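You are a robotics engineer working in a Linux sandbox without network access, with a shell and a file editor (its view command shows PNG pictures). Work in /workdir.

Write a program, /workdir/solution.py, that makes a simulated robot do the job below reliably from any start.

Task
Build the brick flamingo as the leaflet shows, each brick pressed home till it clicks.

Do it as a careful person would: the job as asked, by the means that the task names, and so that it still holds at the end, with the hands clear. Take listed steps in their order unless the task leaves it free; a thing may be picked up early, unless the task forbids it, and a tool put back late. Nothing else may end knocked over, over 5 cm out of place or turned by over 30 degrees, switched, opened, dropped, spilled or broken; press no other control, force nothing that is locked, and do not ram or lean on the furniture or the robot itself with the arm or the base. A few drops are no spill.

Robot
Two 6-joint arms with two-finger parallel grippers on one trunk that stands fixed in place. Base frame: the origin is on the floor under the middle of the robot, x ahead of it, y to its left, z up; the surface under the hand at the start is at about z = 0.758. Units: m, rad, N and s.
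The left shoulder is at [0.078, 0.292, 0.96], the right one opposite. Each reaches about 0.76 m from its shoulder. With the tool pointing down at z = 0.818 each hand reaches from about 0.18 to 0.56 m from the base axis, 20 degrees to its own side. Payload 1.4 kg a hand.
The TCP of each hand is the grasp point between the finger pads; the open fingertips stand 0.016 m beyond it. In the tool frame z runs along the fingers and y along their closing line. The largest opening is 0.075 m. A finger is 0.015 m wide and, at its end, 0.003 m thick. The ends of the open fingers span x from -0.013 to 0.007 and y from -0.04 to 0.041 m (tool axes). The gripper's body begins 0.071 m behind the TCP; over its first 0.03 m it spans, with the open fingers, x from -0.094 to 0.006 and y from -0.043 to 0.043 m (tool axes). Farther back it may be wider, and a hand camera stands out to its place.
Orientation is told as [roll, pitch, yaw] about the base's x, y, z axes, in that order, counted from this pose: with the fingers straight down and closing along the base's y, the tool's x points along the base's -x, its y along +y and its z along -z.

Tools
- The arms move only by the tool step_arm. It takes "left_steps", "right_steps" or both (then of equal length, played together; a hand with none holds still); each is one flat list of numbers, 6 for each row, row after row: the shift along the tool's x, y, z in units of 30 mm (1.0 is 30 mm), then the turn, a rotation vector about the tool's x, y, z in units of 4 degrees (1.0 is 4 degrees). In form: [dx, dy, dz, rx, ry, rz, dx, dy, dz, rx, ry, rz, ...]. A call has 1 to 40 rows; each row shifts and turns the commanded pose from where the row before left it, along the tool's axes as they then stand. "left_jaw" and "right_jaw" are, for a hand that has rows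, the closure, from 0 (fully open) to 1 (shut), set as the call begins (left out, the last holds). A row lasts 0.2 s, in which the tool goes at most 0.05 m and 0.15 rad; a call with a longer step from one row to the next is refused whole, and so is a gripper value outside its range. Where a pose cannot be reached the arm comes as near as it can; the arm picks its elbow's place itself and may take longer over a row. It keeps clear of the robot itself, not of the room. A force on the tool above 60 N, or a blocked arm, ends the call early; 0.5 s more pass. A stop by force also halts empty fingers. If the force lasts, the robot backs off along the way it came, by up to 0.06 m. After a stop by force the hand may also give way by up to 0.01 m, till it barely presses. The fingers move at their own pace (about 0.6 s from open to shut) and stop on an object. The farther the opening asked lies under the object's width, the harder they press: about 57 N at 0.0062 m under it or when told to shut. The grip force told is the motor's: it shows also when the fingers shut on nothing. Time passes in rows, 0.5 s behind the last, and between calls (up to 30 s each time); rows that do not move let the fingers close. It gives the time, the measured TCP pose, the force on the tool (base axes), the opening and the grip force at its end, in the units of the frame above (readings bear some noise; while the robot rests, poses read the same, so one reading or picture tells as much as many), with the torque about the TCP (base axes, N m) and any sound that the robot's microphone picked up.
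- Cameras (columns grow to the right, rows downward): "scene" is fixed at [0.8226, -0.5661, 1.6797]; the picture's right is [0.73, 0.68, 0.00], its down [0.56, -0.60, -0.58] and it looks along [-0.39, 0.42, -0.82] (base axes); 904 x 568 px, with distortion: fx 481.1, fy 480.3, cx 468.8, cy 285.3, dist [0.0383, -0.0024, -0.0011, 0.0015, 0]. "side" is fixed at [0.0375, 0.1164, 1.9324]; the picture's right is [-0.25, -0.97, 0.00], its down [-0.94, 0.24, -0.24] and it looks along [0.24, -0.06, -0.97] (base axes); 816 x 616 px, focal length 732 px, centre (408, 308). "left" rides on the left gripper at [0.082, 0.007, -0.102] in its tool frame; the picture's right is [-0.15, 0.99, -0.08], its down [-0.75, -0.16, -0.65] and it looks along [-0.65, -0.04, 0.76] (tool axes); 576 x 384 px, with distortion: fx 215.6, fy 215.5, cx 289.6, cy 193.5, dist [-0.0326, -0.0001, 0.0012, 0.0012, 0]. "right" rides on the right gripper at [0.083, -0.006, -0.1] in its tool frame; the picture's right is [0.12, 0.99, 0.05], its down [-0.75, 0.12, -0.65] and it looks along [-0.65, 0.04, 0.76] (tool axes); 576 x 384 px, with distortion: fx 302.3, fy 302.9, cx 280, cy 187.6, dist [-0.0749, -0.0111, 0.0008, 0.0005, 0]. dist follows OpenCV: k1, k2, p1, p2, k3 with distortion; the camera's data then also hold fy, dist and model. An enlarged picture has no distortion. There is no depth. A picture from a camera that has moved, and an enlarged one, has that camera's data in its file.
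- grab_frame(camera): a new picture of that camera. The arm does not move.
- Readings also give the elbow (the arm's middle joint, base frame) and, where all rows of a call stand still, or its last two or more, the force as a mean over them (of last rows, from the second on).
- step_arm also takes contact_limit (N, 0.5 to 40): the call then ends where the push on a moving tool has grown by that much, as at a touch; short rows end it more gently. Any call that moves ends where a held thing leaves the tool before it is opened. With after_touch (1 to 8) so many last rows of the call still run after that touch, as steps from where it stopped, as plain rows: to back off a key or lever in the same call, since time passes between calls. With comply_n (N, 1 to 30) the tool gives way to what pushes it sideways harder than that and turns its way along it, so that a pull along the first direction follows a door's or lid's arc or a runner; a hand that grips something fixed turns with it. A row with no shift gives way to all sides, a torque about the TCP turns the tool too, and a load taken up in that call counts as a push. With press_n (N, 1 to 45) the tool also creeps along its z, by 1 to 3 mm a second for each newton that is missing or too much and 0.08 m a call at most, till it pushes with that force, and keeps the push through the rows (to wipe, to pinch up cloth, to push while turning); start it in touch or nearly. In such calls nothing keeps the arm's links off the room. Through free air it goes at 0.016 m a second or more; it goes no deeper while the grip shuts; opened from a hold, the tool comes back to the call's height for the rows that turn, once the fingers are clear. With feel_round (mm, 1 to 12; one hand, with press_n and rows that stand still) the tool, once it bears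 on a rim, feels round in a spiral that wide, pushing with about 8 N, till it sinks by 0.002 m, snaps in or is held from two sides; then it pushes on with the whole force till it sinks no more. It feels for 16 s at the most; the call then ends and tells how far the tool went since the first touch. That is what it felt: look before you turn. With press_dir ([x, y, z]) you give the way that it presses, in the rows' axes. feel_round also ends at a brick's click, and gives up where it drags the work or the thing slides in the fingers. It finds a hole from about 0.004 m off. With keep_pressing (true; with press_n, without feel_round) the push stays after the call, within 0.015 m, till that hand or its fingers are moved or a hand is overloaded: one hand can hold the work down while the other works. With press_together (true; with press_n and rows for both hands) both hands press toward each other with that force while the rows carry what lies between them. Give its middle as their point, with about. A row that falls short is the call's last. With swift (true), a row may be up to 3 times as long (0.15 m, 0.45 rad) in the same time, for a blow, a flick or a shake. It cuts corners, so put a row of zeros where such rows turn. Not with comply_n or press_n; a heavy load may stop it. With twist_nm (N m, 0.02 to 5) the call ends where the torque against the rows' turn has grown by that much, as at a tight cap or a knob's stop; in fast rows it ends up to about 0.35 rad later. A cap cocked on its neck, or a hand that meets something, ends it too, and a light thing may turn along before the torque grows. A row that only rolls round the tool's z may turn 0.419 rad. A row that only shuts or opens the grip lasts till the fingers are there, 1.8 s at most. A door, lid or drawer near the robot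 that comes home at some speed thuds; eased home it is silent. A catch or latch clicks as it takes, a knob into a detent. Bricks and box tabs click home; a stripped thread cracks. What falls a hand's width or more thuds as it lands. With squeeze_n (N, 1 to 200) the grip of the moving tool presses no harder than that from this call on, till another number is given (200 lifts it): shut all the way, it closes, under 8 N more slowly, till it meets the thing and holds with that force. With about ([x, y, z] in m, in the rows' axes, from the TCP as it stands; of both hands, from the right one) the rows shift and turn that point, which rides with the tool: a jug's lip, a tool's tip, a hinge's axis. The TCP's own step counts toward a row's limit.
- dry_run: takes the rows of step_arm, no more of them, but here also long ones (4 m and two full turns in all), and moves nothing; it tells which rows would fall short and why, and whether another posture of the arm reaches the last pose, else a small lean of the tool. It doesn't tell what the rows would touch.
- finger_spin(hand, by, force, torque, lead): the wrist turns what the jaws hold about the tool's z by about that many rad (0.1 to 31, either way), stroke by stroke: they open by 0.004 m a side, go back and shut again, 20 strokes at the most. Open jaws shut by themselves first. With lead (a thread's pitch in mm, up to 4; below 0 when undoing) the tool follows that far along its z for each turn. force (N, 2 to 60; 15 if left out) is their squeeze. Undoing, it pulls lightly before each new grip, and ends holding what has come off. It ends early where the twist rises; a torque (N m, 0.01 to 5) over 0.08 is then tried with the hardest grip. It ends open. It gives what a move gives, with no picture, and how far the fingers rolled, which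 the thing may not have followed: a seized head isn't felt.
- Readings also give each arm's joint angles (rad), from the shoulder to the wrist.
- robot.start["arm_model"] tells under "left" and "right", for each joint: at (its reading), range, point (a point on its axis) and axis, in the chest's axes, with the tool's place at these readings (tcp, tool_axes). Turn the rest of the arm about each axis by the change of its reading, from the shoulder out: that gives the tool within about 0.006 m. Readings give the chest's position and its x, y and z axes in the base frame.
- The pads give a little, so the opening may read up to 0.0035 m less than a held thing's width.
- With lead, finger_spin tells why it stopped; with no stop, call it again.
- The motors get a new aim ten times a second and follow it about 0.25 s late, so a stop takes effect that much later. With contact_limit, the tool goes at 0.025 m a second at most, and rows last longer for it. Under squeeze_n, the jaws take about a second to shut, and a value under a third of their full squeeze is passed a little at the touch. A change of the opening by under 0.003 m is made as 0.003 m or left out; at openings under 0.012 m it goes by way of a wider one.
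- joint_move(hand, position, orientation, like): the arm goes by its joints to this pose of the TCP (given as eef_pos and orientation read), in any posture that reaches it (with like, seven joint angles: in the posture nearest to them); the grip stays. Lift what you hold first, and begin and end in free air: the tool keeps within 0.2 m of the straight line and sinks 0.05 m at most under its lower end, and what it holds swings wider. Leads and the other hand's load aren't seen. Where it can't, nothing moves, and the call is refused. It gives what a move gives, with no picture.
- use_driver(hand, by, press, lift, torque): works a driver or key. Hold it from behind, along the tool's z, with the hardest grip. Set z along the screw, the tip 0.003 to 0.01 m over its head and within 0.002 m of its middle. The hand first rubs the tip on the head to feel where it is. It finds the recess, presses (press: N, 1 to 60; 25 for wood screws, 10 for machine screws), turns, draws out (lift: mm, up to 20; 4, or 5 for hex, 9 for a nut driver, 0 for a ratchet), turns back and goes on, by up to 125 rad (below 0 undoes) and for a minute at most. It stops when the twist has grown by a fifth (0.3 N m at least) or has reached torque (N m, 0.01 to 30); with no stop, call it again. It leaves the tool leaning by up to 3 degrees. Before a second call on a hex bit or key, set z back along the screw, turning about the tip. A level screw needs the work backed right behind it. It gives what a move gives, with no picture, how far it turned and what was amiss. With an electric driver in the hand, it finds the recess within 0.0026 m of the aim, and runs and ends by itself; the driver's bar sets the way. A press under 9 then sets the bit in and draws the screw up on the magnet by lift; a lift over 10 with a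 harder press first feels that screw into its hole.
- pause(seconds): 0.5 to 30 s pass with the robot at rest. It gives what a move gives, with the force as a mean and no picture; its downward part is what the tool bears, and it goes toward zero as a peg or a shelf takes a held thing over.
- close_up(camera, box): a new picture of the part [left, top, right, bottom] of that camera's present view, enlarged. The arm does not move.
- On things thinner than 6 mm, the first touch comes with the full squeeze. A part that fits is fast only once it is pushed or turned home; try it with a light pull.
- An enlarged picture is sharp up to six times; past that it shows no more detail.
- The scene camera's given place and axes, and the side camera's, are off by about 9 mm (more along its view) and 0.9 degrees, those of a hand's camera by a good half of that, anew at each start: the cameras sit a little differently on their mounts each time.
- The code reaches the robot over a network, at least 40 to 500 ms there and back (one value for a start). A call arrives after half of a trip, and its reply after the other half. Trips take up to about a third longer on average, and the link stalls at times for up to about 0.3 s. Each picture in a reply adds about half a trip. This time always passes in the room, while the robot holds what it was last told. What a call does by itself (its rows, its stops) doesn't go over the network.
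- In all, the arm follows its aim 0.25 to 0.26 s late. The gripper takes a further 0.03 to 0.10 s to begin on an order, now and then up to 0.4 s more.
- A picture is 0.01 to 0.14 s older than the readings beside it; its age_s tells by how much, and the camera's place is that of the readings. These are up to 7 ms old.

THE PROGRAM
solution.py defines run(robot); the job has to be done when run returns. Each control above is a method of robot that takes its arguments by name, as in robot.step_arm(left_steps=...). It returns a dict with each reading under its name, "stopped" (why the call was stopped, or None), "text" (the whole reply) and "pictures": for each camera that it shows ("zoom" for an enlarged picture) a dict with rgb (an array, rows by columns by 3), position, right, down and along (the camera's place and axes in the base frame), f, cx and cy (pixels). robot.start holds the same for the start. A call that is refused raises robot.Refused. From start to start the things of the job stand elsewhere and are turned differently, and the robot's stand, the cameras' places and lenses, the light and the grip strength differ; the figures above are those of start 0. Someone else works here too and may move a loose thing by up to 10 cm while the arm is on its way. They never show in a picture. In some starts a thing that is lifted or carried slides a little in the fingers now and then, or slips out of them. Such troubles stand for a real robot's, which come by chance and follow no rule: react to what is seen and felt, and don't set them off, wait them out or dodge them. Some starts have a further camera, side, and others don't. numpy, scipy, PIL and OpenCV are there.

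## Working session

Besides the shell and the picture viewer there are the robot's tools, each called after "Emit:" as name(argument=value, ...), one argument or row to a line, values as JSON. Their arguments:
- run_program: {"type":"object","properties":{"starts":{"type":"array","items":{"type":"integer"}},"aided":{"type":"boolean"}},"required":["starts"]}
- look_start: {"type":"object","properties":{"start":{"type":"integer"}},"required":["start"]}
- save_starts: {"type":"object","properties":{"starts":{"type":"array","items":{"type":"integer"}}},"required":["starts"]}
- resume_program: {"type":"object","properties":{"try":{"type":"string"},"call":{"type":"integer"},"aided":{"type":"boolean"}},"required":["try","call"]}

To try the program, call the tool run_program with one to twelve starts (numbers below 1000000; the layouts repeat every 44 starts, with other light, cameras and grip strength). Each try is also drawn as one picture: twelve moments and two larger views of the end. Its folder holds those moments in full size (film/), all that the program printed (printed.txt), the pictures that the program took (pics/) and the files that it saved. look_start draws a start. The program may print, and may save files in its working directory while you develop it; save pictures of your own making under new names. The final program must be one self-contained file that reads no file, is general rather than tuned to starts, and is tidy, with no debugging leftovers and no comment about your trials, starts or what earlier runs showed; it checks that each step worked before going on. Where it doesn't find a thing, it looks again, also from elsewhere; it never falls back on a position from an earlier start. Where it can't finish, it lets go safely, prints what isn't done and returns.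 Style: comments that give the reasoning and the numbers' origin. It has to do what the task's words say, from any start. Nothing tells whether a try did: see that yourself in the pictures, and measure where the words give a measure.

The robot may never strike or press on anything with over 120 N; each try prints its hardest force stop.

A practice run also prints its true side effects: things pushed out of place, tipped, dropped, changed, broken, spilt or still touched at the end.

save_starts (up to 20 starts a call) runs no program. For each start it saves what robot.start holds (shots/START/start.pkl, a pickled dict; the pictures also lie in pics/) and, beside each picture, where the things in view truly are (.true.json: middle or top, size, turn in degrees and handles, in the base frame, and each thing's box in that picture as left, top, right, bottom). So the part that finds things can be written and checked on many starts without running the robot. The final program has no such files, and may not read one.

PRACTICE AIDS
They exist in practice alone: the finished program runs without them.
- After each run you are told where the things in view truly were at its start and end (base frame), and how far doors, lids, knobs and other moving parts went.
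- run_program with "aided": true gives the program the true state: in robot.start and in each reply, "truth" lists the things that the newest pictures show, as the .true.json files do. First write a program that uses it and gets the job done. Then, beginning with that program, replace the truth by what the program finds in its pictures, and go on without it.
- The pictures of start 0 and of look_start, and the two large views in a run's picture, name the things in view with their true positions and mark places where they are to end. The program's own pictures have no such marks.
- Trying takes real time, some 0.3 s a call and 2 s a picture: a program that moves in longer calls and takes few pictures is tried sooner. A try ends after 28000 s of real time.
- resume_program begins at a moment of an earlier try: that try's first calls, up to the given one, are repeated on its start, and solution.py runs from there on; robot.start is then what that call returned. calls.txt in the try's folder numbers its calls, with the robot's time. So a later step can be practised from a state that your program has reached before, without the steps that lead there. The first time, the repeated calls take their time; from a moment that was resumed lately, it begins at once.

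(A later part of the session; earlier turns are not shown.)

```bash
cd /workdir && cat dev/pics.py; sed -n 425,450p runs/055_start295/calls.txt | cut -c1-200; cat src/b_shapes.py
```

```text
"""pics.py OUT RUN:N ... -> montage of logged pictures, with the fits drawn where it was a 'measure'"""
import sys; sys.path.insert(0,'/workdir/dev')
from viz import *
ims=[]; cache={}
for a in sys.argv[2:]:
    run,n=a.split(':'); raw=n.endswith('r'); n=int(n.rstrip('r'))
    if run not in cache: cache={run:(calls(run),{k['n']:k for k in notes(run,'measure')})}
    C,M=cache[run]; pic=picture_from(zoom(C,n)); items=[]
    if n in M and not raw:
        k=M[n]; pic.screens=[(Jaws(k['gap']),inv(k['mount']))]; sh=FLAMINGO[k['step']][0]
        parts=[(s,inv(k['slot'])@T) for s,T in FLAMINGO[:k['step']]]
        items=[(Outline(pic,[(sh,np.eye(4))],k['held']),k['held']),(Outline(pic,parts,k['model'],[(sh,k['held'])]),k['model'])]
    im=cv2.resize(overlay(pic,items),(576,384),interpolation=cv2.INTER_AREA); cv2.putText(im,a,(5,18),0,.55,(0,255,255),1,cv2.LINE_AA); ims.append(im)
w=2 if len(ims)<=4 else 3
while len(ims)%w: ims.append(ims[0]*0)
cv2.imwrite(sys.argv[1],np.vstack([np.hstack(ims[i:i+w]) for i in range(0,len(ims),w)]))
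425 631.4 s step_arm
426 633.4 s step_arm
427 633.5 s close_up
428 639.2 s step_arm
429 640.0 s joint_move
430 645.2 s step_arm
431 645.2 s close_up
432 647.3 s step_arm
433 647.4 s close_up
434 648.3 s step_arm
435 649.2 s step_arm
436 650.0 s step_arm
437 651.8 s step_arm
438 653.5 s step_arm
439 654.5 s step_arm
440 655.5 s step_arm
441 657.4 s step_arm
442 657.5 s close_up
443 659.1 s step_arm
444 659.1 s close_up
445 660.5 s step_arm
446 660.6 s close_up
447 662.4 s step_arm
448 662.5 s close_up
449 664.3 s step_arm
450 664.4 s close_up
from a_geom import *


# ----------------------------------------------------------------------------
# Brick shapes
# ----------------------------------------------------------------------------

# Twice the usual toy-brick grid; stud and lip sizes are measured in close-ups.
PITCH = 16 * MM
BRICK_HEIGHT = 19.2 * MM
PLATE_HEIGHT = 6.4 * MM
PLAY = 0.3 * MM                # a brick's side stands this far inside its grid cell ...
ROUND_PLAY = 0.4 * MM          # ... and a round one's this far
STUD_HEIGHT = 4.2 * MM
STUD_RADIUS = 4.8 * MM
STUD_BEVEL = 0.2 * MM
HOLE_RADIUS = 3.1 * MM
SLOPE_LIP = 7.1 * MM           # upright rim at the foot of a slope
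EDGE_STEP = 1.3 * MM           # spacing of the points that stand for an edge


class Convex:
    """A convex solid, kept as the planes of its faces."""

    def __init__(self, corners):
        self.corners = np.asarray(corners, float)
        self.planes = np.unique(ConvexHull(self.corners).equations.round(7), axis=0)

    def hides(self, points, eye):
        """Which of the lines of sight from eye to the points pass through it."""
        height = points @ self.planes[:, :3].T + self.planes[:, 3] + 0.02 * MM
        rate = (eye - points) @ self.planes[:, :3].T
        t = -height / np.where(np.abs(rate) < 1e-12, 1e-12, rate)
        enter = np.where(rate < 0, t, 0).max(1)
        leave = np.where(rate >= 0, t, 1).min(1)
        return enter < leave


class Cylinders:
    """Upright cylinders of one size."""

    def __init__(self, centres, radius, bottom, top):
        self.centres = np.asarray(centres, float).reshape(-1, 2)
        self.radius, self.bottom, self.top = radius, bottom, top

    def hides(self, points, eye):
        ray = eye - points
        rise = np.where(np.abs(ray[:, 2]) < 1e-9, 1e-9, ray[:, 2])
        ends = (np.array([[self.bottom + 0.02 * MM], [self.top - 0.02 * MM]]) - points[:, 2]) / rise
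        enter, leave = np.maximum(ends.min(0), 0), np.minimum(ends.max(0), 1)
        hidden = np.zeros(len(points), bool)
        k = np.flatnonzero(enter < leave)
        dx, dy = (self.centres[:, i] - points[k, i, None] for i in (0, 1))
        rx, ry = ray[k, :1], ray[k, 1:2]
        t = np.clip((dx * rx + dy * ry) / (rx * rx + ry * ry + 1e-12), enter[k, None], leave[k, None])
        hidden[k] = (np.hypot(dx - t * rx, dy - t * ry) < self.radius - 0.05 * MM).any(1)
        return hidden

    def rims(self, height, radius=None):
        """Points and tangents of a level circle on each cylinder."""
        radius = radius or self.radius
        count = 4 * int(round(2 * np.pi * radius / EDGE_STEP / 4))
        angle = (np.arange(count) + 0.5) * 2 * np.pi / count
        outward = np.c_[np.cos(angle), np.sin(angle), np.zeros(count)]
        middles = np.c_[self.centres, np.full(len(self.centres), height)]
        points = (middles[:, None] + radius * outward).reshape(-1, 3)
        return points, np.tile(np.cross(EZ, outward), (len(middles), 1))

    def flanks(self, eye):
        """Points and tangents of the upright outlines as seen from eye."""
        toward = eye[:2] - self.centres
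        ratio = np.minimum(self.radius / (np.linalg.norm(toward, axis=1, keepdims=True) + 1e-9), 1)
        toward = unit(toward)
        across = toward[:, ::-1] * [-1, 1] * np.sqrt(1 - ratio ** 2)
        feet = np.vstack([self.centres + self.radius * (toward * ratio + s * across) for s in (1, -1)])
        heights = np.arange(self.bottom + EDGE_STEP, self.top - EDGE_STEP / 2, EDGE_STEP)
        points = np.c_[np.repeat(feet, len(heights), 0), np.tile(heights, len(feet))]
        return points, np.tile(EZ, (len(points), 1))


def straight_edge(a, b):
    count = max(1, int(round(norm(b - a) / EDGE_STEP)) - 1)
    share = (np.arange(count)[:, None] + 1) / (count + 1)
    return a + share * (b - a), np.tile(unit(b - a), (count, 1))


class Shape:
    """A kind of brick. Its frame lies in the middle of its underside, z up
    through the studs and x along the flamingo; a slope falls toward +x."""

    def __init__(self, name, colour, nx, ny, height=BRICK_HEIGHT, form="box"):
        self.name, self.colour, self.height, self.form = name, colour, height, form
        self.build = nx, ny, height, form
        self.half = a, b = np.array([nx, ny]) * PITCH / 2 - (ROUND_PLAY if form == "round" else PLAY)
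        self.symmetry = 1 if form == "slope" else 4 if nx == ny else 2
        self.turns = spin(EZ, np.arange(self.symmetry) * 2 * np.pi / self.symmetry)   # all look alike
        columns = range(1 if form == "slope" else nx)
        centres = [((i - (nx - 1) / 2) * PITCH, (j - (ny - 1) / 2) * PITCH)
                   for i in columns for j in range(ny)]
        self.studs = Cylinders(centres, STUD_RADIUS, height, height + STUD_HEIGHT)
        if form == "round":
            self.body = Cylinders([0, 0], a, 0, height)
            edges = [self.body.rims(0), self.body.rims(height)]
            self.corners = np.vstack([points[::3] for points, _ in edges])
        else:
            profile = [(-a, 0), (a, 0), (a, height), (-a, height)]
            if form == "slope":
                profile[2:3] = [(a, SLOPE_LIP), (0, height)]
            near, far = (np.array([(x, y, z) for x, z in profile]) for y in (-b, b))
            edges = [straight_edge(p, q) for p, q in zip(near, far)]
            edges += [straight_edge(side[i - 1], side[i]) for side in (near, far)
                      for i in range(len(profile))]
            self.corners = np.vstack([near, far])
            self.body = Convex(self.corners)
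        self.body_points = sum(len(points) for points, _ in edges)
        edges += [self.studs.rims(height), self.studs.rims(self.studs.top, HOLE_RADIUS),
                  self.studs.rims(self.studs.top - STUD_BEVEL, STUD_RADIUS - STUD_BEVEL)]
        self.points, self.tangents = (np.vstack(part) for part in zip(*edges))
        self.middle = np.array([0, 0, height / 2])
        self.sole = lattice(np.linspace(-a, a, nx + 1), np.linspace(-b, b, ny + 1), [0])
        self.reach = float(np.linalg.norm(self.corners[:, :2], axis=1).max())

    def solids(self, T):
        """Corners of the body and of a box round the studs."""
        low, high = self.studs.centres.min(0) - STUD_RADIUS, self.studs.centres.max(0) + STUD_RADIUS
        return [apply(T, self.corners), apply(T, lattice(*zip(low, high), [self.studs.top]))]

    def hides(self, points, eye):
        return self.body.hides(points, eye) | self.studs.hides(points, eye)

    def edges(self, eye):
        """Points and tangents of the edges that can be seen from eye, and
        which of them belong to studs."""
        points, tangents = self.points, self.tangents
        on_stud = np.arange(len(points)) >= self.body_points
        if self.form == "round":
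            flank, upright = self.body.flanks(eye)
            points, tangents = np.vstack([points, flank]), np.vstack([tangents, upright])
            on_stud = np.r_[on_stud, np.zeros(len(flank), bool)]
        seen = ~self.hides(points, eye)
        return points[seen], tangents[seen], on_stud[seen]


def nearest_turn(shape, T, reference):
    """Of the frames that describe the same brick, the one most like the reference."""
    return max(T @ shape.turns, key=lambda option: option[:3, 0] @ reference[:3, 0])


class Finger:
    """One finger in the tool's axes, with its pad in the plane y = 0."""

    # Measured in the hand cameras' pictures (mm): the outline that they see,
    # up the outer edge, over the tip and down the pad's far edge ...
    OUTLINE = [(5.5, 7.5, -7), (6.3, 2.9, 16), (6.3, 0, 16), (-4.8, 0, 16), (-18.6, 0, 0), (-39, 1.8, -20)]
    # ... and cross-sections as (z, far x, thickness); the near side is at x = 6.5.
    SECTIONS = [(16, -5, 3), (-7, -26, 8), (-40, -66, 26)]

    def __init__(self, side):
        nodes = np.array(self.OUTLINE) * [MM, side * MM, MM]
        edges = [straight_edge(a, b) for a, b in zip(nodes, nodes[1:])]
        self.points, self.tangents = (np.vstack(part) for part in zip(*edges))
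        rings = [[(x, y, z + 0.5) for x in (7, far - 0.5) for y in (-0.3, thick + 0.5)]
                 for z, far, thick in self.SECTIONS]
        self.pieces = [Convex(np.array(a + b) * [MM, side * MM, MM]) for a, b in zip(rings, rings[1:])]

    def hides(self, points, eye):
        return np.any([piece.hides(points, eye) for piece in self.pieces], axis=0)


class Jaws:
    """Both fingers at a given opening, in the tool's frame."""

    FINGERS = {side: Finger(side) for side in (1, -1)}

    def __init__(self, gap):
        self.placed = [(finger, side * gap / 2 * EY) for side, finger in self.FINGERS.items()]

    def hides(self, points, eye):
        return np.any([finger.hides(points - at, eye - at) for finger, at in self.placed], axis=0)

    def edges(self, eye):
        points = np.vstack([finger.points + at for finger, at in self.placed])
        return points, np.vstack([finger.tangents for finger, _ in self.placed]), np.zeros(len(points), bool)


BASE = Shape("base plate", "blue", 10, 6, PLATE_HEIGHT)
GREEN_PLATE = Shape("green 2x2 plate", "green", 2, 2, PLATE_HEIGHT)
ORANGE_ROUND = Shape("orange round brick", "orange", 2, 2, form="round")
PINK_6 = Shape("pink 2x6 brick", "pink", 6, 2)
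PINK_4 = Shape("pink 2x4 brick", "pink", 4, 2)
PINK_3 = Shape("pink 2x3 brick", "pink", 3, 2)
PINK_ROUND = Shape("pink round brick", "pink", 2, 2, form="round")
PINK_PLATE = Shape("pink 2x2 plate", "pink", 2, 2, PLATE_HEIGHT)
WHITE_SLOPE = Shape("white slope", "white", 2, 2, form="slope")
RED_SLOPE = Shape("red slope", "red", 2, 2, form="slope")
BLACK_SLOPE = Shape("black slope", "black", 2, 2, form="slope")
WHITE_1 = Shape("white 1x2 brick", "white", 1, 2)
SHAPES = (BASE, GREEN_PLATE, ORANGE_ROUND, PINK_6, PINK_4, PINK_3, PINK_ROUND, PINK_PLATE,
          WHITE_SLOPE, RED_SLOPE, BLACK_SLOPE, WHITE_1)


def slot_of(shape, column, row, layer, turned=False):
    """A brick and its frame on the base plate, from the first stud that it covers."""
    nx, ny = shape.build[:2]
    place = (column + nx / 2 - 5) * PITCH, (row + ny / 2 - 3) * PITCH, PLATE_HEIGHT + layer * BRICK_HEIGHT
    return shape, shift(*place) @ spin(EZ, np.pi * turned)


# The leaflet, one line for each of its steps. Of two neighbours in one step,
# the one that leaves the fingers more room goes on first.
FLAMINGO = [
    (BASE, np.eye(4)),
    slot_of(GREEN_PLATE, 0, 0, 0),
    slot_of(ORANGE_ROUND, 3, 2, 0), slot_of(ORANGE_ROUND, 6, 2, 0),
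    slot_of(ORANGE_ROUND, 3, 2, 1), slot_of(ORANGE_ROUND, 6, 2, 1),
    slot_of(PINK_6, 2, 2, 2),
    slot_of(WHITE_SLOPE, 2, 2, 3, turned=True), slot_of(PINK_4, 4, 2, 3),
    slot_of(PINK_ROUND, 6, 2, 4), slot_of(RED_SLOPE, 4, 2, 4, turned=True),
    slot_of(PINK_ROUND, 6, 2, 5),
    slot_of(PINK_3, 6, 2, 6),
    slot_of(WHITE_1, 6, 2, 7), slot_of(BLACK_SLOPE, 7, 2, 7),
    slot_of(PINK_PLATE, 6, 2, 8),
]
```

```bash
cd /workdir && python3 dev/pics.py /tmp/m.png 055_start295:431 055_start295:433 055_start295:442 055_start295:444
```

```text
(no output)
```

View /tmp/m.png

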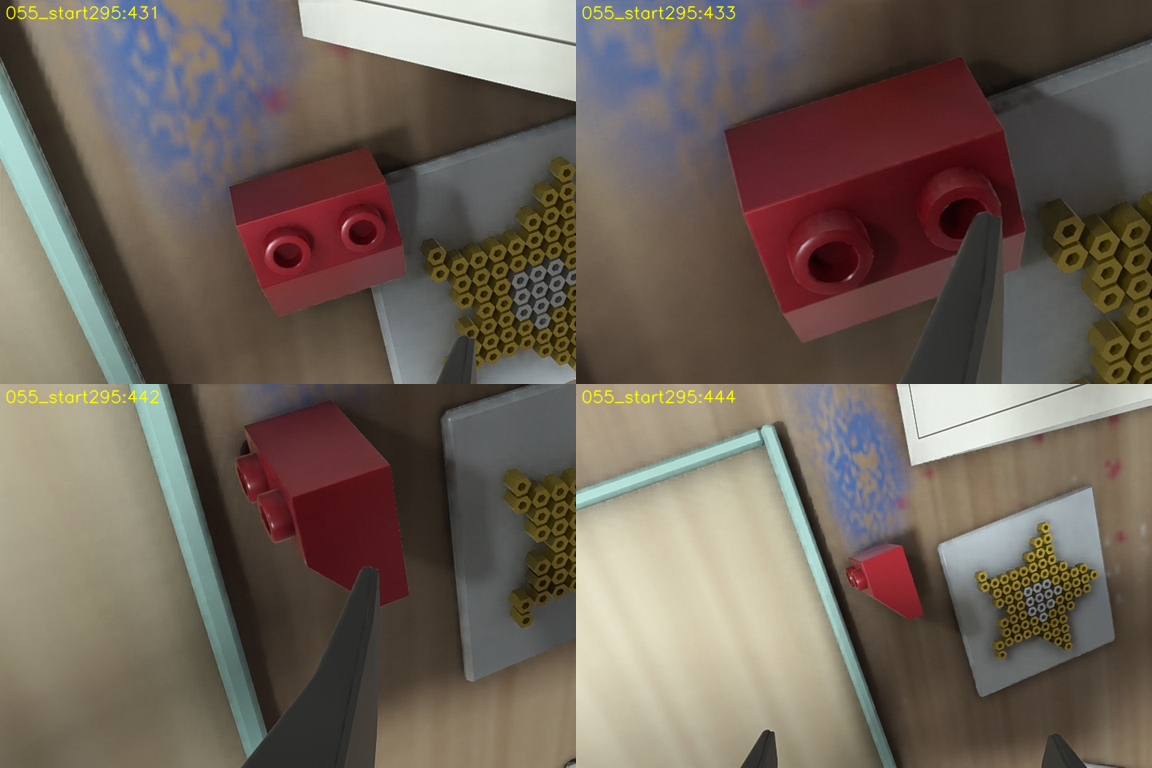

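```bash
cd /workdir && for d in runs/0[3-5]*_start*; do if [ -s $d/printed.txt ]; then echo "$d: $(grep -i -E 'Not finished|loose|Error' $d/printed.txt | head -1 | cut -c1-90)"; fi; done | grep -v ': $'; ls -d runs/0[3-5]*_start* | cut -d_ -f1 | uniq -c | tr '\n' ' '; grep -l "slipped out\|held thing left" runs/0[3-5]*/out.txt | wc -l; grep -l "rake " runs/0[3-5]*/out.txt | wc -l;  grep -h "rake " runs/0[3-5]*/out.txt | cut -d' ' -f4-5 | sort | uniq -c
```

```text
runs/034_start96: All bricks are on, but a joint may be loose: not every one was heard to click home.
runs/036_start108: Not finished, as the base plate was not found. Still to go on: orange round brick, orange 
runs/036_start109: Not finished, as no pink 2x2 plate was found. Still to go on: pink 2x2 plate.
runs/036_start47: All bricks are on, but a joint may be loose: not every one was heard to click home.
runs/039_start134: Not finished, as no pink round brick was found. Still to go on: pink round brick, pink 2x3
runs/041_start142: Not finished, as the base plate could not be seen well enough to calibrate the arms. Still
runs/042_start147: All bricks are on, but a joint may be loose: not every one was heard to click home.
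runs/042_start150: Not finished, as the base plate was not found. Still to go on: orange round brick, orange 
runs/042_start155: Not finished, as no white 1x2 brick was found. Still to go on: white 1x2 brick, black slop
runs/043_start155: Not finished, as no orange round brick was found. Still to go on: orange round brick, pink
runs/043_start159: Not finished, as no pink 2x6 brick was found. Still to go on: pink 2x6 brick, white slope,
runs/046_start200: Not finished, as no white slope was found. Still to go on: white slope, pink 2x4 brick, pi
runs/047_start200: Not finished, as no white slope was found. Still to go on: white slope, pink 2x4 brick, pi
runs/048_start200: Not finished, as the white slope cannot be brought to its place. Still to go on: white slo
runs/051_start42: Not finished, as the pink 2x6 brick cannot be brought to its place. Still to go on: pink 2
runs/052_start42: Not finished, as no white slope was found. Still to go on: white slope, pink 2x4 brick, pi
runs/055_start295: Not finished, as no red slope was found. Still to go on: red slope, pink round brick, pink
      1 runs/032       1 runs/033       1 runs/034       1 runs/035      12 runs/036       1 runs/037       1 runs/038      12 runs/039       1 runs/040      12 runs/041      12 runs/042      12 runs/043      12 runs/044      12 runs/045      12 runs/046       1 runs/047       1 runs/048       1 runs/049      12 runs/050      12 runs/051       2 runs/052       1 runs/053       8 runs/054       8 runs/055 5
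35
      3 black slope
      2 orange round
     10 pink 2x2
     12 pink 2x4
     12 pink 2x6
     10 red slope
      1 white 1x2
     17 white slope
```

```bash
cd /workdir && cat src/d_find.py src/i_look.py
```

```text
from c_fit import *


# ----------------------------------------------------------------------------
# Finding bricks: studs first, then the shape that carries them
# ----------------------------------------------------------------------------

WORK_AREA = np.array([[0.10, -0.80], [0.92, 0.80]])   # the table within the arms' reach
MAP_STEP = 0.6 * MM                                   # pixel size of the view from above

# Hue (degrees), saturation, and logarithm of the brightness against the surroundings:
# as the cameras usually show them, and how much light and colour cast make them vary.
COLOURS = {"pink": [(-22, 0.42, 0), (13, 0.08, 0.35)], "red": [(1, 0.81, -0.61), (8, 0.12, 0.35)],
           "orange": [(22, 0.85, -0.33), (6, 0.15, 0.35)], "green": [(75, 0.72, -0.43), (10, 0.13, 0.35)],
           "blue": [(208, 0.45, -0.2), (12, 0.1, 0.35)], "white": [(30, 0.1, 0.22), (110, 0.09, 0.3)],
           "black": [(30, 0.12, -1.42), (110, 0.11, 0.3)]}
FORMS = list({shape.build: shape for shape in SHAPES[1:]}.values())     # one of each, whatever its colour


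def on_level(picture, pixels, height):
    """Where the rays through these pixels meet a level plane."""
    rays = unit(picture.rays(pixels)) @ picture.camera[:3, :3].T
    eye = picture.camera[:3, 3]
    return eye + rays * (height - eye[2]) / np.minimum(rays[..., 2:], -0.3)


def lens(f, centre):
    return np.array([[f, 0, centre[0]], [0, f, centre[1]], [0, 0, 1]])


def from_above(picture, height, area):
    """The picture as its camera would take it when turned straight down, where
    all stud tops at this height are circles of one size. None if it shows
    nothing of the area."""
    seen = on_level(picture, lattice(*[np.linspace(0, n, 5) for n in picture.size]), height)[:, :2]
    low, high = np.maximum(seen.min(0), area[0]), np.minimum(seen.max(0), area[1])
    if (high - low).min() < 2 * PITCH:
        return None
    eye = picture.camera[:3, 3]
    camera = frame(np.diag([1.0, -1.0, -1.0]), eye)
    f, centre = (eye[2] - height) / MAP_STEP, np.array([eye[0] - low[0], high[1] - eye[1]]) / MAP_STEP
    warp = lens(picture.f, picture.centre) @ (inv(picture.camera) @ camera)[:3, :3] @ inv(lens(f, centre))
    source = picture.smooth(0.7) if picture.f > 1.5 * f else picture.rgb
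    rgb = cv2.warpPerspective(source, warp, tuple(((high - low) / MAP_STEP).astype(int)),
                              flags=cv2.INTER_LINEAR | cv2.WARP_INVERSE_MAP)
    return Picture(rgb, f, centre, camera)


def find_studs(view):
    """Middles and strengths of the double rings that hollow studs show from
    above; the middles as x + iy, in pixels from the point under the camera."""
    y, x = np.mgrid[-11:12, -11:12]
    radius, angle = np.hypot(x, y), np.arctan2(y, x)
    rings = sum(np.exp(-0.5 * ((radius - r / MAP_STEP) / 0.7) ** 2) / r
                for r in (STUD_RADIUS - STUD_BEVEL, HOLE_RADIUS - STUD_BEVEL))
    field = view.directions(0)
    match = sum(cv2.filter2D(field[..., k] * view.legible, -1, rings * wave(2 * angle))
                for k, wave in enumerate((np.cos, np.sin))) / cv2.filter2D(view.legible, -1, rings)
    rows, columns = np.nonzero((match > 0.33) & (match == cv2.dilate(match, np.ones((21, 21)))))
    return (np.c_[columns, rows] - view.centre) @ [1, -1j], match[rows, columns]


def stud_grids(studs, strength):
    """Groups of studs that stand on one square grid, each as {cell: stud's index}."""
    pitch = PITCH / MAP_STEP
    pairs = np.argwhere(np.triu(np.abs(np.abs(studs[:, None] - studs) / pitch - 1) < 0.17))
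    taken = set()
    for i, j in sorted(pairs, key=lambda pair: -strength[pair].min()):
        if i in taken or j in taken:
            continue
        grid, queue, step = {0j: i, 1 + 0j: j}, [0j, 1 + 0j], studs[j] - studs[i]
        for cell in queue:
            for way in (1, 1j, -1, -1j):
                here = studs[grid[cell]]
                ahead = here - studs[grid[cell - way]] if cell - way in grid else step * way
                miss = np.abs(studs - here - ahead)
                if cell + way not in grid and miss.min() < 0.17 * pitch and miss.argmin() not in grid.values():
                    grid[cell + way] = miss.argmin()
                    queue.append(cell + way)
        if len(grid) > 2:
            taken.update(grid.values())
        yield grid


def kind_of(form, outline, pose):
    """Of the bricks with this form, the one whose colour lies inside the outline; or None."""
    picture, pixels = outline.picture, outline.draw(pose)[0]
    rim = pixels[~outline.on_stud]
    inside, around = (sample(picture.rgb, [rim + share * (rim.mean(0) - rim) for share in shares])
                      for shares in ((0.1, 0.2, 0.35), (-0.3, -0.6)))
    # A face that mirrors a lamp looks pale, so only the darker half counts. That may
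    # lie in deep shade, which the studs never do.
    faces, studs = inside[inside.sum(2) <= np.median(inside.sum(2))], sample(picture.rgb, [pixels[outline.on_stud]])[0]
    rgb, around = (np.median(faces, 0) + np.median(studs, 0)) / 2, np.median(around, (0, 1))
    # Burnt out, orange turns yellow and pink turns white; the studs' hollows keep their tint.
    hollows = picture.project(apply(pose, form.studs.rims(form.studs.top, HOLE_RADIUS / 2)[0]))
    tint = rgb if rgb.max() < 240 else np.quantile(sample(picture.rgb, [hollows])[0], 0.2, 0)
    hue, saturation, _ = cv2.cvtColor(np.float32([[tint]]) / 255, cv2.COLOR_RGB2HSV)[0, 0]
    values = np.array([wrap(hue - 60, 360) + 60, saturation, np.log((rgb.mean() + 1) / (around.mean() + 1))])
    odd = {name: np.square((values - usual) / spread).sum() for name, (usual, spread) in COLOURS.items()}
    kind = min((kind for kind in SHAPES if kind.build == form.build), key=lambda kind: odd[kind.colour])
    return kind if odd[kind.colour] < min(*odd.values(), 17) + 8 else None


def placements(grid, studs, strength, view, forms):
    """The (shape, frame in the room) pairs that would explain a grid of studs."""
    options = []
    for shape in forms:
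        own = shape.studs.centres @ [1, 1j]
        cells = np.round((own - own[0]) / PITCH)
        for way in (1, 1j, -1, -1j)[:4 // shape.symmetry]:
            for origin in {seen - cell * way for seen in grid for cell in cells}:
                pairs = [(k, grid[at]) for k, at in enumerate(origin + cells * way) if at in grid]
                if len(pairs) >= 2:
                    mine, theirs = np.array(pairs).T
                    support = strength[theirs].sum() - 0.3 * len(pairs) - 0.1 * (len(own) - len(pairs))
                    options.append((support, shape, own[mine], studs[theirs]))
    options.sort(key=lambda option: -option[0])
    for support, shape, own, seen in options[:8]:
        if support > options[0][0] - 0.3:
            # The grid's apparent size tells how far below the camera it lies.
            gain, origin = np.linalg.lstsq(np.vander(own, 2), seen, rcond=None)[0]
            middle = origin / abs(gain)
            place = view.camera[:3, 3] + [middle.real, middle.imag, -view.f / abs(gain) - shape.studs.top]
            yield shape, shift(*place) @ turn(EZ * np.angle(gain))


class Sighting:
    """A brick as one picture shows it; its shape is None where the picture doesn't bear it out."""

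    def __init__(self, picture, form, guess):
        pose = inv(picture.camera) @ guess
        trust = belief(15 * MM, np.array([6, 6, 10]) * DEG)
        self.fit = fit = Fit(picture, [(form, np.eye(4))], pose, prior=(pose, trust))
        self.pose, self.evidence = picture.camera @ fit.pose, fit.evidence
        self.score = min(fit.outline.score(fit.pose, part) for part in (fit.outline.on_stud, ~fit.outline.on_stud))
        # Seen edge-on, any long line would pass for a row of studs.
        steep = unit(inv(fit.pose)[:3, 3] - form.height * EZ)[2] > np.sin(24 * DEG)
        good = self.score > 0.5 and steep and fit.outline.share > 0.45
        self.shape = kind_of(form, fit.outline, fit.pose) if good else None


def at_height(picture, guess, height):
    """The guess moved along its line of sight to this height; None if that is far.
    From afar a grid's size says little; the table's height says more."""
    eye = picture.camera[:3, 3]
    ray = guess[:3, 3] - eye
    if abs(height - guess[2, 3]) < 0.12 * abs(ray[2]) and unit(ray)[2] < -0.4:
        return frame(guess[:3, :3], eye + ray * (height - eye[2]) / ray[2])
    return None


def recognise(picture, table, area=WORK_AREA):
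    """All bricks that lie studs up in a picture, best first."""
    view = from_above(picture, table + 22 * MM, area)
    if view is None:
        return []
    studs, strength = find_studs(view)
    found = []
    for grid in stud_grids(studs, strength):
        ranked = []
        for shape, guess in placements(grid, studs, strength, view, FORMS if len(grid) <= 16 else []):
            guess = at_height(picture, guess, np.clip(guess[2, 3], table - 8 * MM, table + 12 * MM))
            if guess is not None:
                pose = inv(picture.camera) @ guess
                score, pose = Outline(picture, [(shape, np.eye(4))], pose, most=400).slide(pose, 1 * MM, 1.5)
                ranked.append((score, shape, picture.camera @ pose))
        ranked.sort(key=lambda option: -option[0])
        tried = [Sighting(picture, shape, guess) for score, shape, guess in ranked[:4]
                 if score > max(0.2, 0.6 * ranked[0][0])]
        found += sorted((sighting for sighting in tried if sighting.shape), key=lambda sighting: sighting.evidence)[-1:]
    return sorted(found, key=lambda sighting: -sighting.evidence)


def locate(picture, parts, guess, radius, screens=(), trust=None):
    """Fit a group of bricks that lies within radius of a guessed frame in the room."""
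    pose = inv(picture.camera) @ guess
    step = max(2.0, radius * picture.f / pose[2, 3] / 12)
    pose = Outline(picture, parts, pose, screens, most=700).slide(pose, radius, step)[1]
    prior = None if trust is None else (pose, trust)
    rough = Fit(picture, parts, pose, screens, prior, blur=max(3.0, 1.2 * MM * picture.f / pose[2, 3]))
    return Fit(picture, parts, rough.pose, screens, prior, blur=1.5)


def locate_level(picture, parts, guess, radius, screens=()):
    """The same, but held level at first, so that it can't tip till one edge passes for the next."""
    level = locate(picture, parts, guess, radius, screens, belief(10 * MM, np.array([0.1, 0.1, 5]) * DEG))
    return Fit(picture, parts, level.pose, screens, blur=1.5)


def locate_brick(picture, shape, guess, radius):
    """One stud off, most edges of a long brick still match; so those places are tried, too."""
    parts, most = [(shape, np.eye(4))], (shape.build[0] - 1) // 2
    fit = max((find(picture, parts, guess, radius) for find in (locate_level, locate)), key=lambda option: option.score)
    others = [Fit(picture, parts, fit.pose @ shift(studs * PITCH)) for studs in range(-most, most + 1) if studs]
    return max([fit] + [other for other in others if other.score > fit.score], key=lambda option: option.evidence)


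def best_fit(fits, enough):
    """The first of the fits that scores well enough, or else the best."""
    tried = []
    for fit in fits:
        tried.append(fit)
        if fit.score > enough:
            break
    return max(tried, key=lambda fit: fit.score)


def recognise_build(picture, table, parts, like, screens=()):
    """The fit of the base plate and the parts on it, wherever in the picture; or None."""
    view = from_above(picture, table + BASE.studs.top, WORK_AREA)
    if view is None:
        return None
    studs, strength = find_studs(view)
    guesses = [at_height(picture, guess, np.clip(guess[2, 3], table - 30 * MM, table + 30 * MM))
               for grid in stud_grids(studs, strength) if len(grid) > 12
               for _, guess in placements(grid, studs, strength, view, [BASE])]
    fits = [locate(picture, parts, nearest_turn(BASE, guess, like) @ way, 2 * MM, screens)
            for guess in guesses if guess is not None for way in BASE.turns[:1 + (len(parts) > 2)]]
    fits.append(locate(picture, parts, like, 10 * MM, screens))
    fits = [fit for fit in fits if tilt_of(picture.camera @ fit.pose) < 35 * DEG]      # not its drawing on the leaflet
    # One stud off, most studs still match; the plate's rim does not.
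    rims = [fit.outline.score(fit.pose, ~fit.outline.on_stud) for fit in fits]
    trace("   build", [(fit.score, rim) for fit, rim in zip(fits, rims)])  # DEV
    good = [(fit.score + rim, fit) for fit, rim in zip(fits, rims) if min(fit.score, rim) > 0.62]
    return max(good, key=lambda option: option[0])[1] if good else None
from h_plan import *


# ----------------------------------------------------------------------------
# Moving about and looking for things
# ----------------------------------------------------------------------------

class GiveUp(Exception):
    """The job cannot be finished."""


def overlap(shape, T, other, U):
    """Whether two bricks would stand in each other."""
    return any((np.abs(apply(inv(A) @ B, 0.6 * b.sole + b.middle) - a.middle) < np.r_[a.half, 14 * MM]).all(1).any()
               for a, A, b, B in ((shape, T, other, U), (other, U, shape, T)))


def resting(T):
    """A tilt under a few degrees is the picture's error rather than the brick's."""
    return upright(T) if tilt_of(T) < 5 * DEG else T


class Lookout:
    def __init__(self, robot):
        self.arms = [Arm(robot, hand) for hand in ("left", "right")]
        self.cameras = [FixedCamera(robot, name) for name in ("scene", "side") if name in robot.start["pictures"]]
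        self.mishaps = Interrupted, robot.Refused
        self.bench, self.surveyed = Bench(), False
        self.active = None                   # one arm works while the other stands aside
        self.last_seen = None                # where the next brick went missing

    def park(self, arm):
        self.go_near(arm, arm.kin.forward(HOME + [0.7 * arm.side, 0, 0, 0, 0, 0] + arm.offsets))
        arm.anchor()
        self.active = None

    def travel(self, arm, goal, gap=None):
        if self.active not in (None, arm):
            self.park(self.active)
        self.active = arm
        if arm.adrift:
            arm.anchor()
        arm.follow(best_path(self.bench, arm, goal, gap or arm.gap), gap=gap)

    def go_near(self, arm, goal, gap=None):
        """To look, or to stand aside, it does no harm to fall a little short."""
        try:
            self.travel(arm, goal, gap)
        except Interrupted as why:
            trace("   fell short", why)  # DEV
            if norm((arm.pose - goal)[:3, 3]) > 0.1:
                arm.glide(arm.above(arm.pose, 2 * LIFT))
                self.travel(arm, goal, gap)

    def nearer_arm(self, place):
        return min(self.arms, key=lambda arm: norm(place - arm.kin.base) - 0.05 * (arm is self.active) + 0.5 * arm.glare)

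    def survey(self):
        """Calibrate the arms, and find the plate, the bricks and what is in the way."""
        bench = self.bench
        for arm in self.arms:
            self.park(arm)
            for swing in (0.3, 0, 0.7):
                if arm.find_fingers():
                    break
                arm.follow([HOME + [swing * arm.side, 0, 0, 0, 0, 0]], gap=WIDEST)    # another background
        self.find_build()
        bench.table = bench.plate[2, 3]
        self.calibrate_arms()
        views = []
        for arm in self.arms[::-1]:
            for swing, pitch in ((-0.8, 0), (-0.8, 0.45), (0, 0.45), (0, 0), (0.8, 0), (0.8, 0.45)):
                self.go_near(arm, arm.kin.forward(np.array([swing * arm.side, 0, 0.1, -0.15 - pitch, 0, 0]) + arm.offsets))
                picture = arm.look(ball(arm.pose[:3, 3], 1))
                views.append((picture, clear_part(arm, picture)))
        bench.chart(views)
        self.search([shape for shape, _ in FLAMINGO[1:]])
        bench.take_stock()
        self.surveyed = True

    def calibrate_arms(self):
        bench, views = self.bench, []
        for arm in self.arms:
            poses = viewpoints(bench, arm, bench.plate[:3, 3], 0.36)
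            for batch in np.array_split(unlike(arm, poses[:60], 12), 2):
                if sum(view[0] is arm for view in views) < 5:
                    for pose in sorted(batch, key=lambda pose: arm.kin.inverse(pose)[5]):
                        self.go_near(arm, pose)
                        fit = self.sight_build(arm, 1.5)
                        if fit:
                            views.append((arm, arm.read, fit.pose))
        if any(sum(view[0] is arm for view in views) < 3 for arm in self.arms):
            raise Interrupted("the base plate was not seen well enough to calibrate the arms")
        bench.plate = calibrate(views)
        bench.table = bench.plate[2, 3]

    def sight_build(self, arm, margin):
        """The fit of the model in a picture from where the hand is, or None.
        Only a plate that is seen whole is sure not to be off by a stud."""
        bench, guess = self.bench, self.bench.plate
        screens = [(arm.held.shape, inv(arm.mount) @ arm.held.pose)] if arm.held else []
        for _ in range(2):
            picture = arm.look(apply(guess, BASE.corners), margin)
            fit = recognise_build(picture, bench.table, bench.built, bench.plate, screens)
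            if fit and picture.inside(picture.project(apply(fit.pose, BASE.corners)), -5).all():
                return fit
            guess, margin = (picture.camera @ fit.pose, 1.5) if fit else (guess, 2.3)
        return None

    def check_build(self, arm, tries=3):
        """Look where the model stands now; tells whether it was seen."""
        bench = self.bench
        for pose in unlike(arm, viewpoints(bench, arm, bench.plate[:3, 3], 0.3)[:25], tries):
            self.go_near(arm, pose)
            fit = self.sight_build(arm, 1.25)
            if fit:
                bench.plate = upright(arm.camera @ fit.pose)
                return True
        return False

    def find_build(self):
        """Look for the plate all over the middle of the table."""
        bench = self.bench
        last = shift(0.46, 0, bench.table) if bench.plate is None else bench.plate
        for step in sorted(lattice([-0.12, 0, 0.12], [-0.36, -0.18, 0, 0.18, 0.36], [0]), key=norm):
            bench.plate = shift(*step) @ last
            holder = [arm for arm in self.arms if arm.held]
            if self.check_build(holder[0] if holder else self.nearer_arm(bench.plate[:3, 3]), 1):
                return
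        raise GiveUp("the base plate was not found")

    def take_in(self, picture, place, radius, expected=None):
        """Note the bricks that a hand's picture shows round a place. An expected brick
        that isn't there is forgotten. Gives the places of new ones that may be cut off."""
        bench, seen, cut_off = self.bench, [], []
        area, furniture = place[:2] + [[-radius], [radius]], bench.relief(without=bench.loose, parts=[])
        for s in recognise(picture, place[2], area):
            if s.pose[2, 3] < read_map(furniture, s.pose[:3, 3]) - 15 * MM:      # one of the leaflet's drawings
                continue
            # At the picture's border, the end of a long brick would pass for a short one.
            if picture.inside(picture.project(around(s.shape, s.fit.pose, 11 * MM))).all() \
                    and np.abs(s.pose[:2, 3] - place[:2]).max() < radius - s.shape.reach - 5 * MM:
                seen.append((s.evidence, Brick(s.shape, resting(s.pose))))
            elif not self.occupied(s) and np.abs(s.pose[:2, 3] - place[:2]).max() < 0.6 * radius:
                cut_off.append(s.pose[:3, 3])
        # A known brick competes anew where another kind shows in its place: half hidden, it may have been mistaken.
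        new = [brick for _, brick in seen]
        for known in [brick for brick in bench.loose if brick is expected or any(
                other.shape is not brick.shape and overlap(other.shape, other.pose, brick.shape, brick.pose) for other in new)]:
            bench.loose.remove(known)
            alike = [brick.pose for brick in new if brick.shape is known.shape and norm((brick.pose - known.pose)[:3, 3]) < 25 * MM]
            guess = alike[0] if alike else picture.camera @ locate_brick(picture, known.shape, known.pose, 14 * MM).pose
            again = Sighting(picture, known.shape, nearest_turn(known.shape, guess, known.pose))
            trace("   again" if known is expected else "   rival", known.shape.name, again.score, again.shape is known.shape, (again.pose - known.pose)[:3, 3] / MM, tilt_of(again.pose) / DEG, [(b.shape.name, e) for e, b in seen], again.evidence)  # DEV
            if again.shape in (known.shape, None) and again.score > 0.42:
                # From behind, a slope looks like a narrow brick; a tie goes to the earlier view.
                known.pose = resting(again.pose) if known is expected else known.pose
                seen.append((1.3 * again.evidence, known))
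        for _, brick in sorted(seen, key=lambda option: -option[0]):
            wanted = any(shape is brick.shape for shape, _ in FLAMINGO[len(bench.built):])
            if wanted and not self.occupied(brick):
                bench.loose.append(brick)
                if brick in new: trace("   new", brick.shape.name, brick.pose[:3, 3] / MM, yaw_of(brick.pose) / DEG, tilt_of(brick.pose) / DEG)  # DEV
        return cut_off

    def occupied(self, brick):
        return any(overlap(brick.shape, brick.pose, *other) for other in self.bench.things(parts=self.bench.built[1:]))

    def study(self, arm, place, expected=None):
        picture, known = arm.look(ball(place, 0.09), 1.0), list(self.bench.loose)
        cut_off = self.take_in(picture, place, 0.13, expected)
        for brick in self.bench.loose:
            if brick is expected or brick not in known:
                self.bench.chart_round(brick, picture, clear_part(arm, picture))
        return cut_off

    def inspect(self, place, expected=None, choice=0):
        """Take a close look at a place; another choice gives another viewpoint."""
        arm = self.nearer_arm(place)
        poses = unlike(arm, viewpoints(self.bench, arm, place, 0.3)[:20], choice + 1)
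        if len(poses):
            self.go_near(arm, poses[-1], WIDEST)
            for aside in self.study(arm, place, expected):
                self.study(arm, aside)

    def glimpses(self):
        """(shape, place) of what the fixed cameras show, roughly."""
        if self.active:
            self.park(self.active)
        for camera in self.cameras:
            found = []
            for middle in lattice([0.3, 0.5, 0.7], np.linspace(-0.57, 0.57, 5), [self.bench.table]):
                corners = middle + lattice([-0.125, 0.125], [-0.17, 0.17], [0.01])
                picture = camera.look(corners)
                found += [(s.shape, on_level(picture, picture.project(s.fit.pose[:3, 3]), self.bench.table))
                          for s in recognise(picture, self.bench.table, corners[[0, -1], :2])]
            yield from sorted(found, key=lambda glimpse: glimpse[1][1])

    def search(self, shapes, near=None):
        """Look till these bricks are known: first where one was last, then where
        the fixed cameras show some, then all over the table."""
        bench = self.bench

        def missing():
            known = [brick.shape for brick in bench.loose]
            return {shape for shape in shapes if known.count(shape) < shapes.count(shape)}

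        def places():
            if near is not None:
                for step in sorted(lattice(*[[-0.09, 0, 0.09]] * 2, [0]), key=norm):
                    yield np.r_[near[:2], bench.table] + step, None, 0
                    if not step.any() and norm((near - bench.plate[:3, 3])[:2]) < 0.1:      # it may lie on the model
                        for shape, slot in bench.built[:1:-1]:
                            yield apply(bench.plate @ slot, shape.studs.top * EZ), None, 0
            for choice in (0, 1):
                for shape, place in self.glimpses():
                    if shape.colour in {shape.colour for shape in missing()} and not any(
                            brick.shape is shape and norm(brick.pose[:3, 3] - place) < 0.04 for brick in bench.loose):
                        yield place, None, choice
                for brick in list(bench.loose):          # one may have been taken for another
                    if brick in bench.loose and any(brick.shape.colour == shape.colour or brick.shape.build == shape.build
                                                    for shape in missing()):
                        yield brick.pose[:3, 3], brick, 1 + choice
                for y in np.arange(-0.7, 0.71, 0.14) + 0.07 * choice:
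                    for x in np.arange(0.22, 0.8, 0.11) + 0.05 * choice:
                        yield np.array([x, y, bench.table]), None, 0

        where = places()
        while missing():
            look = next(where, None)
            if look is None:
                break
            with contextlib.suppress(*self.mishaps):     # the other places may still be seen
                self.inspect(*look)
        trace("search done, missing", [shape.name for shape in missing()])  # DEV
```

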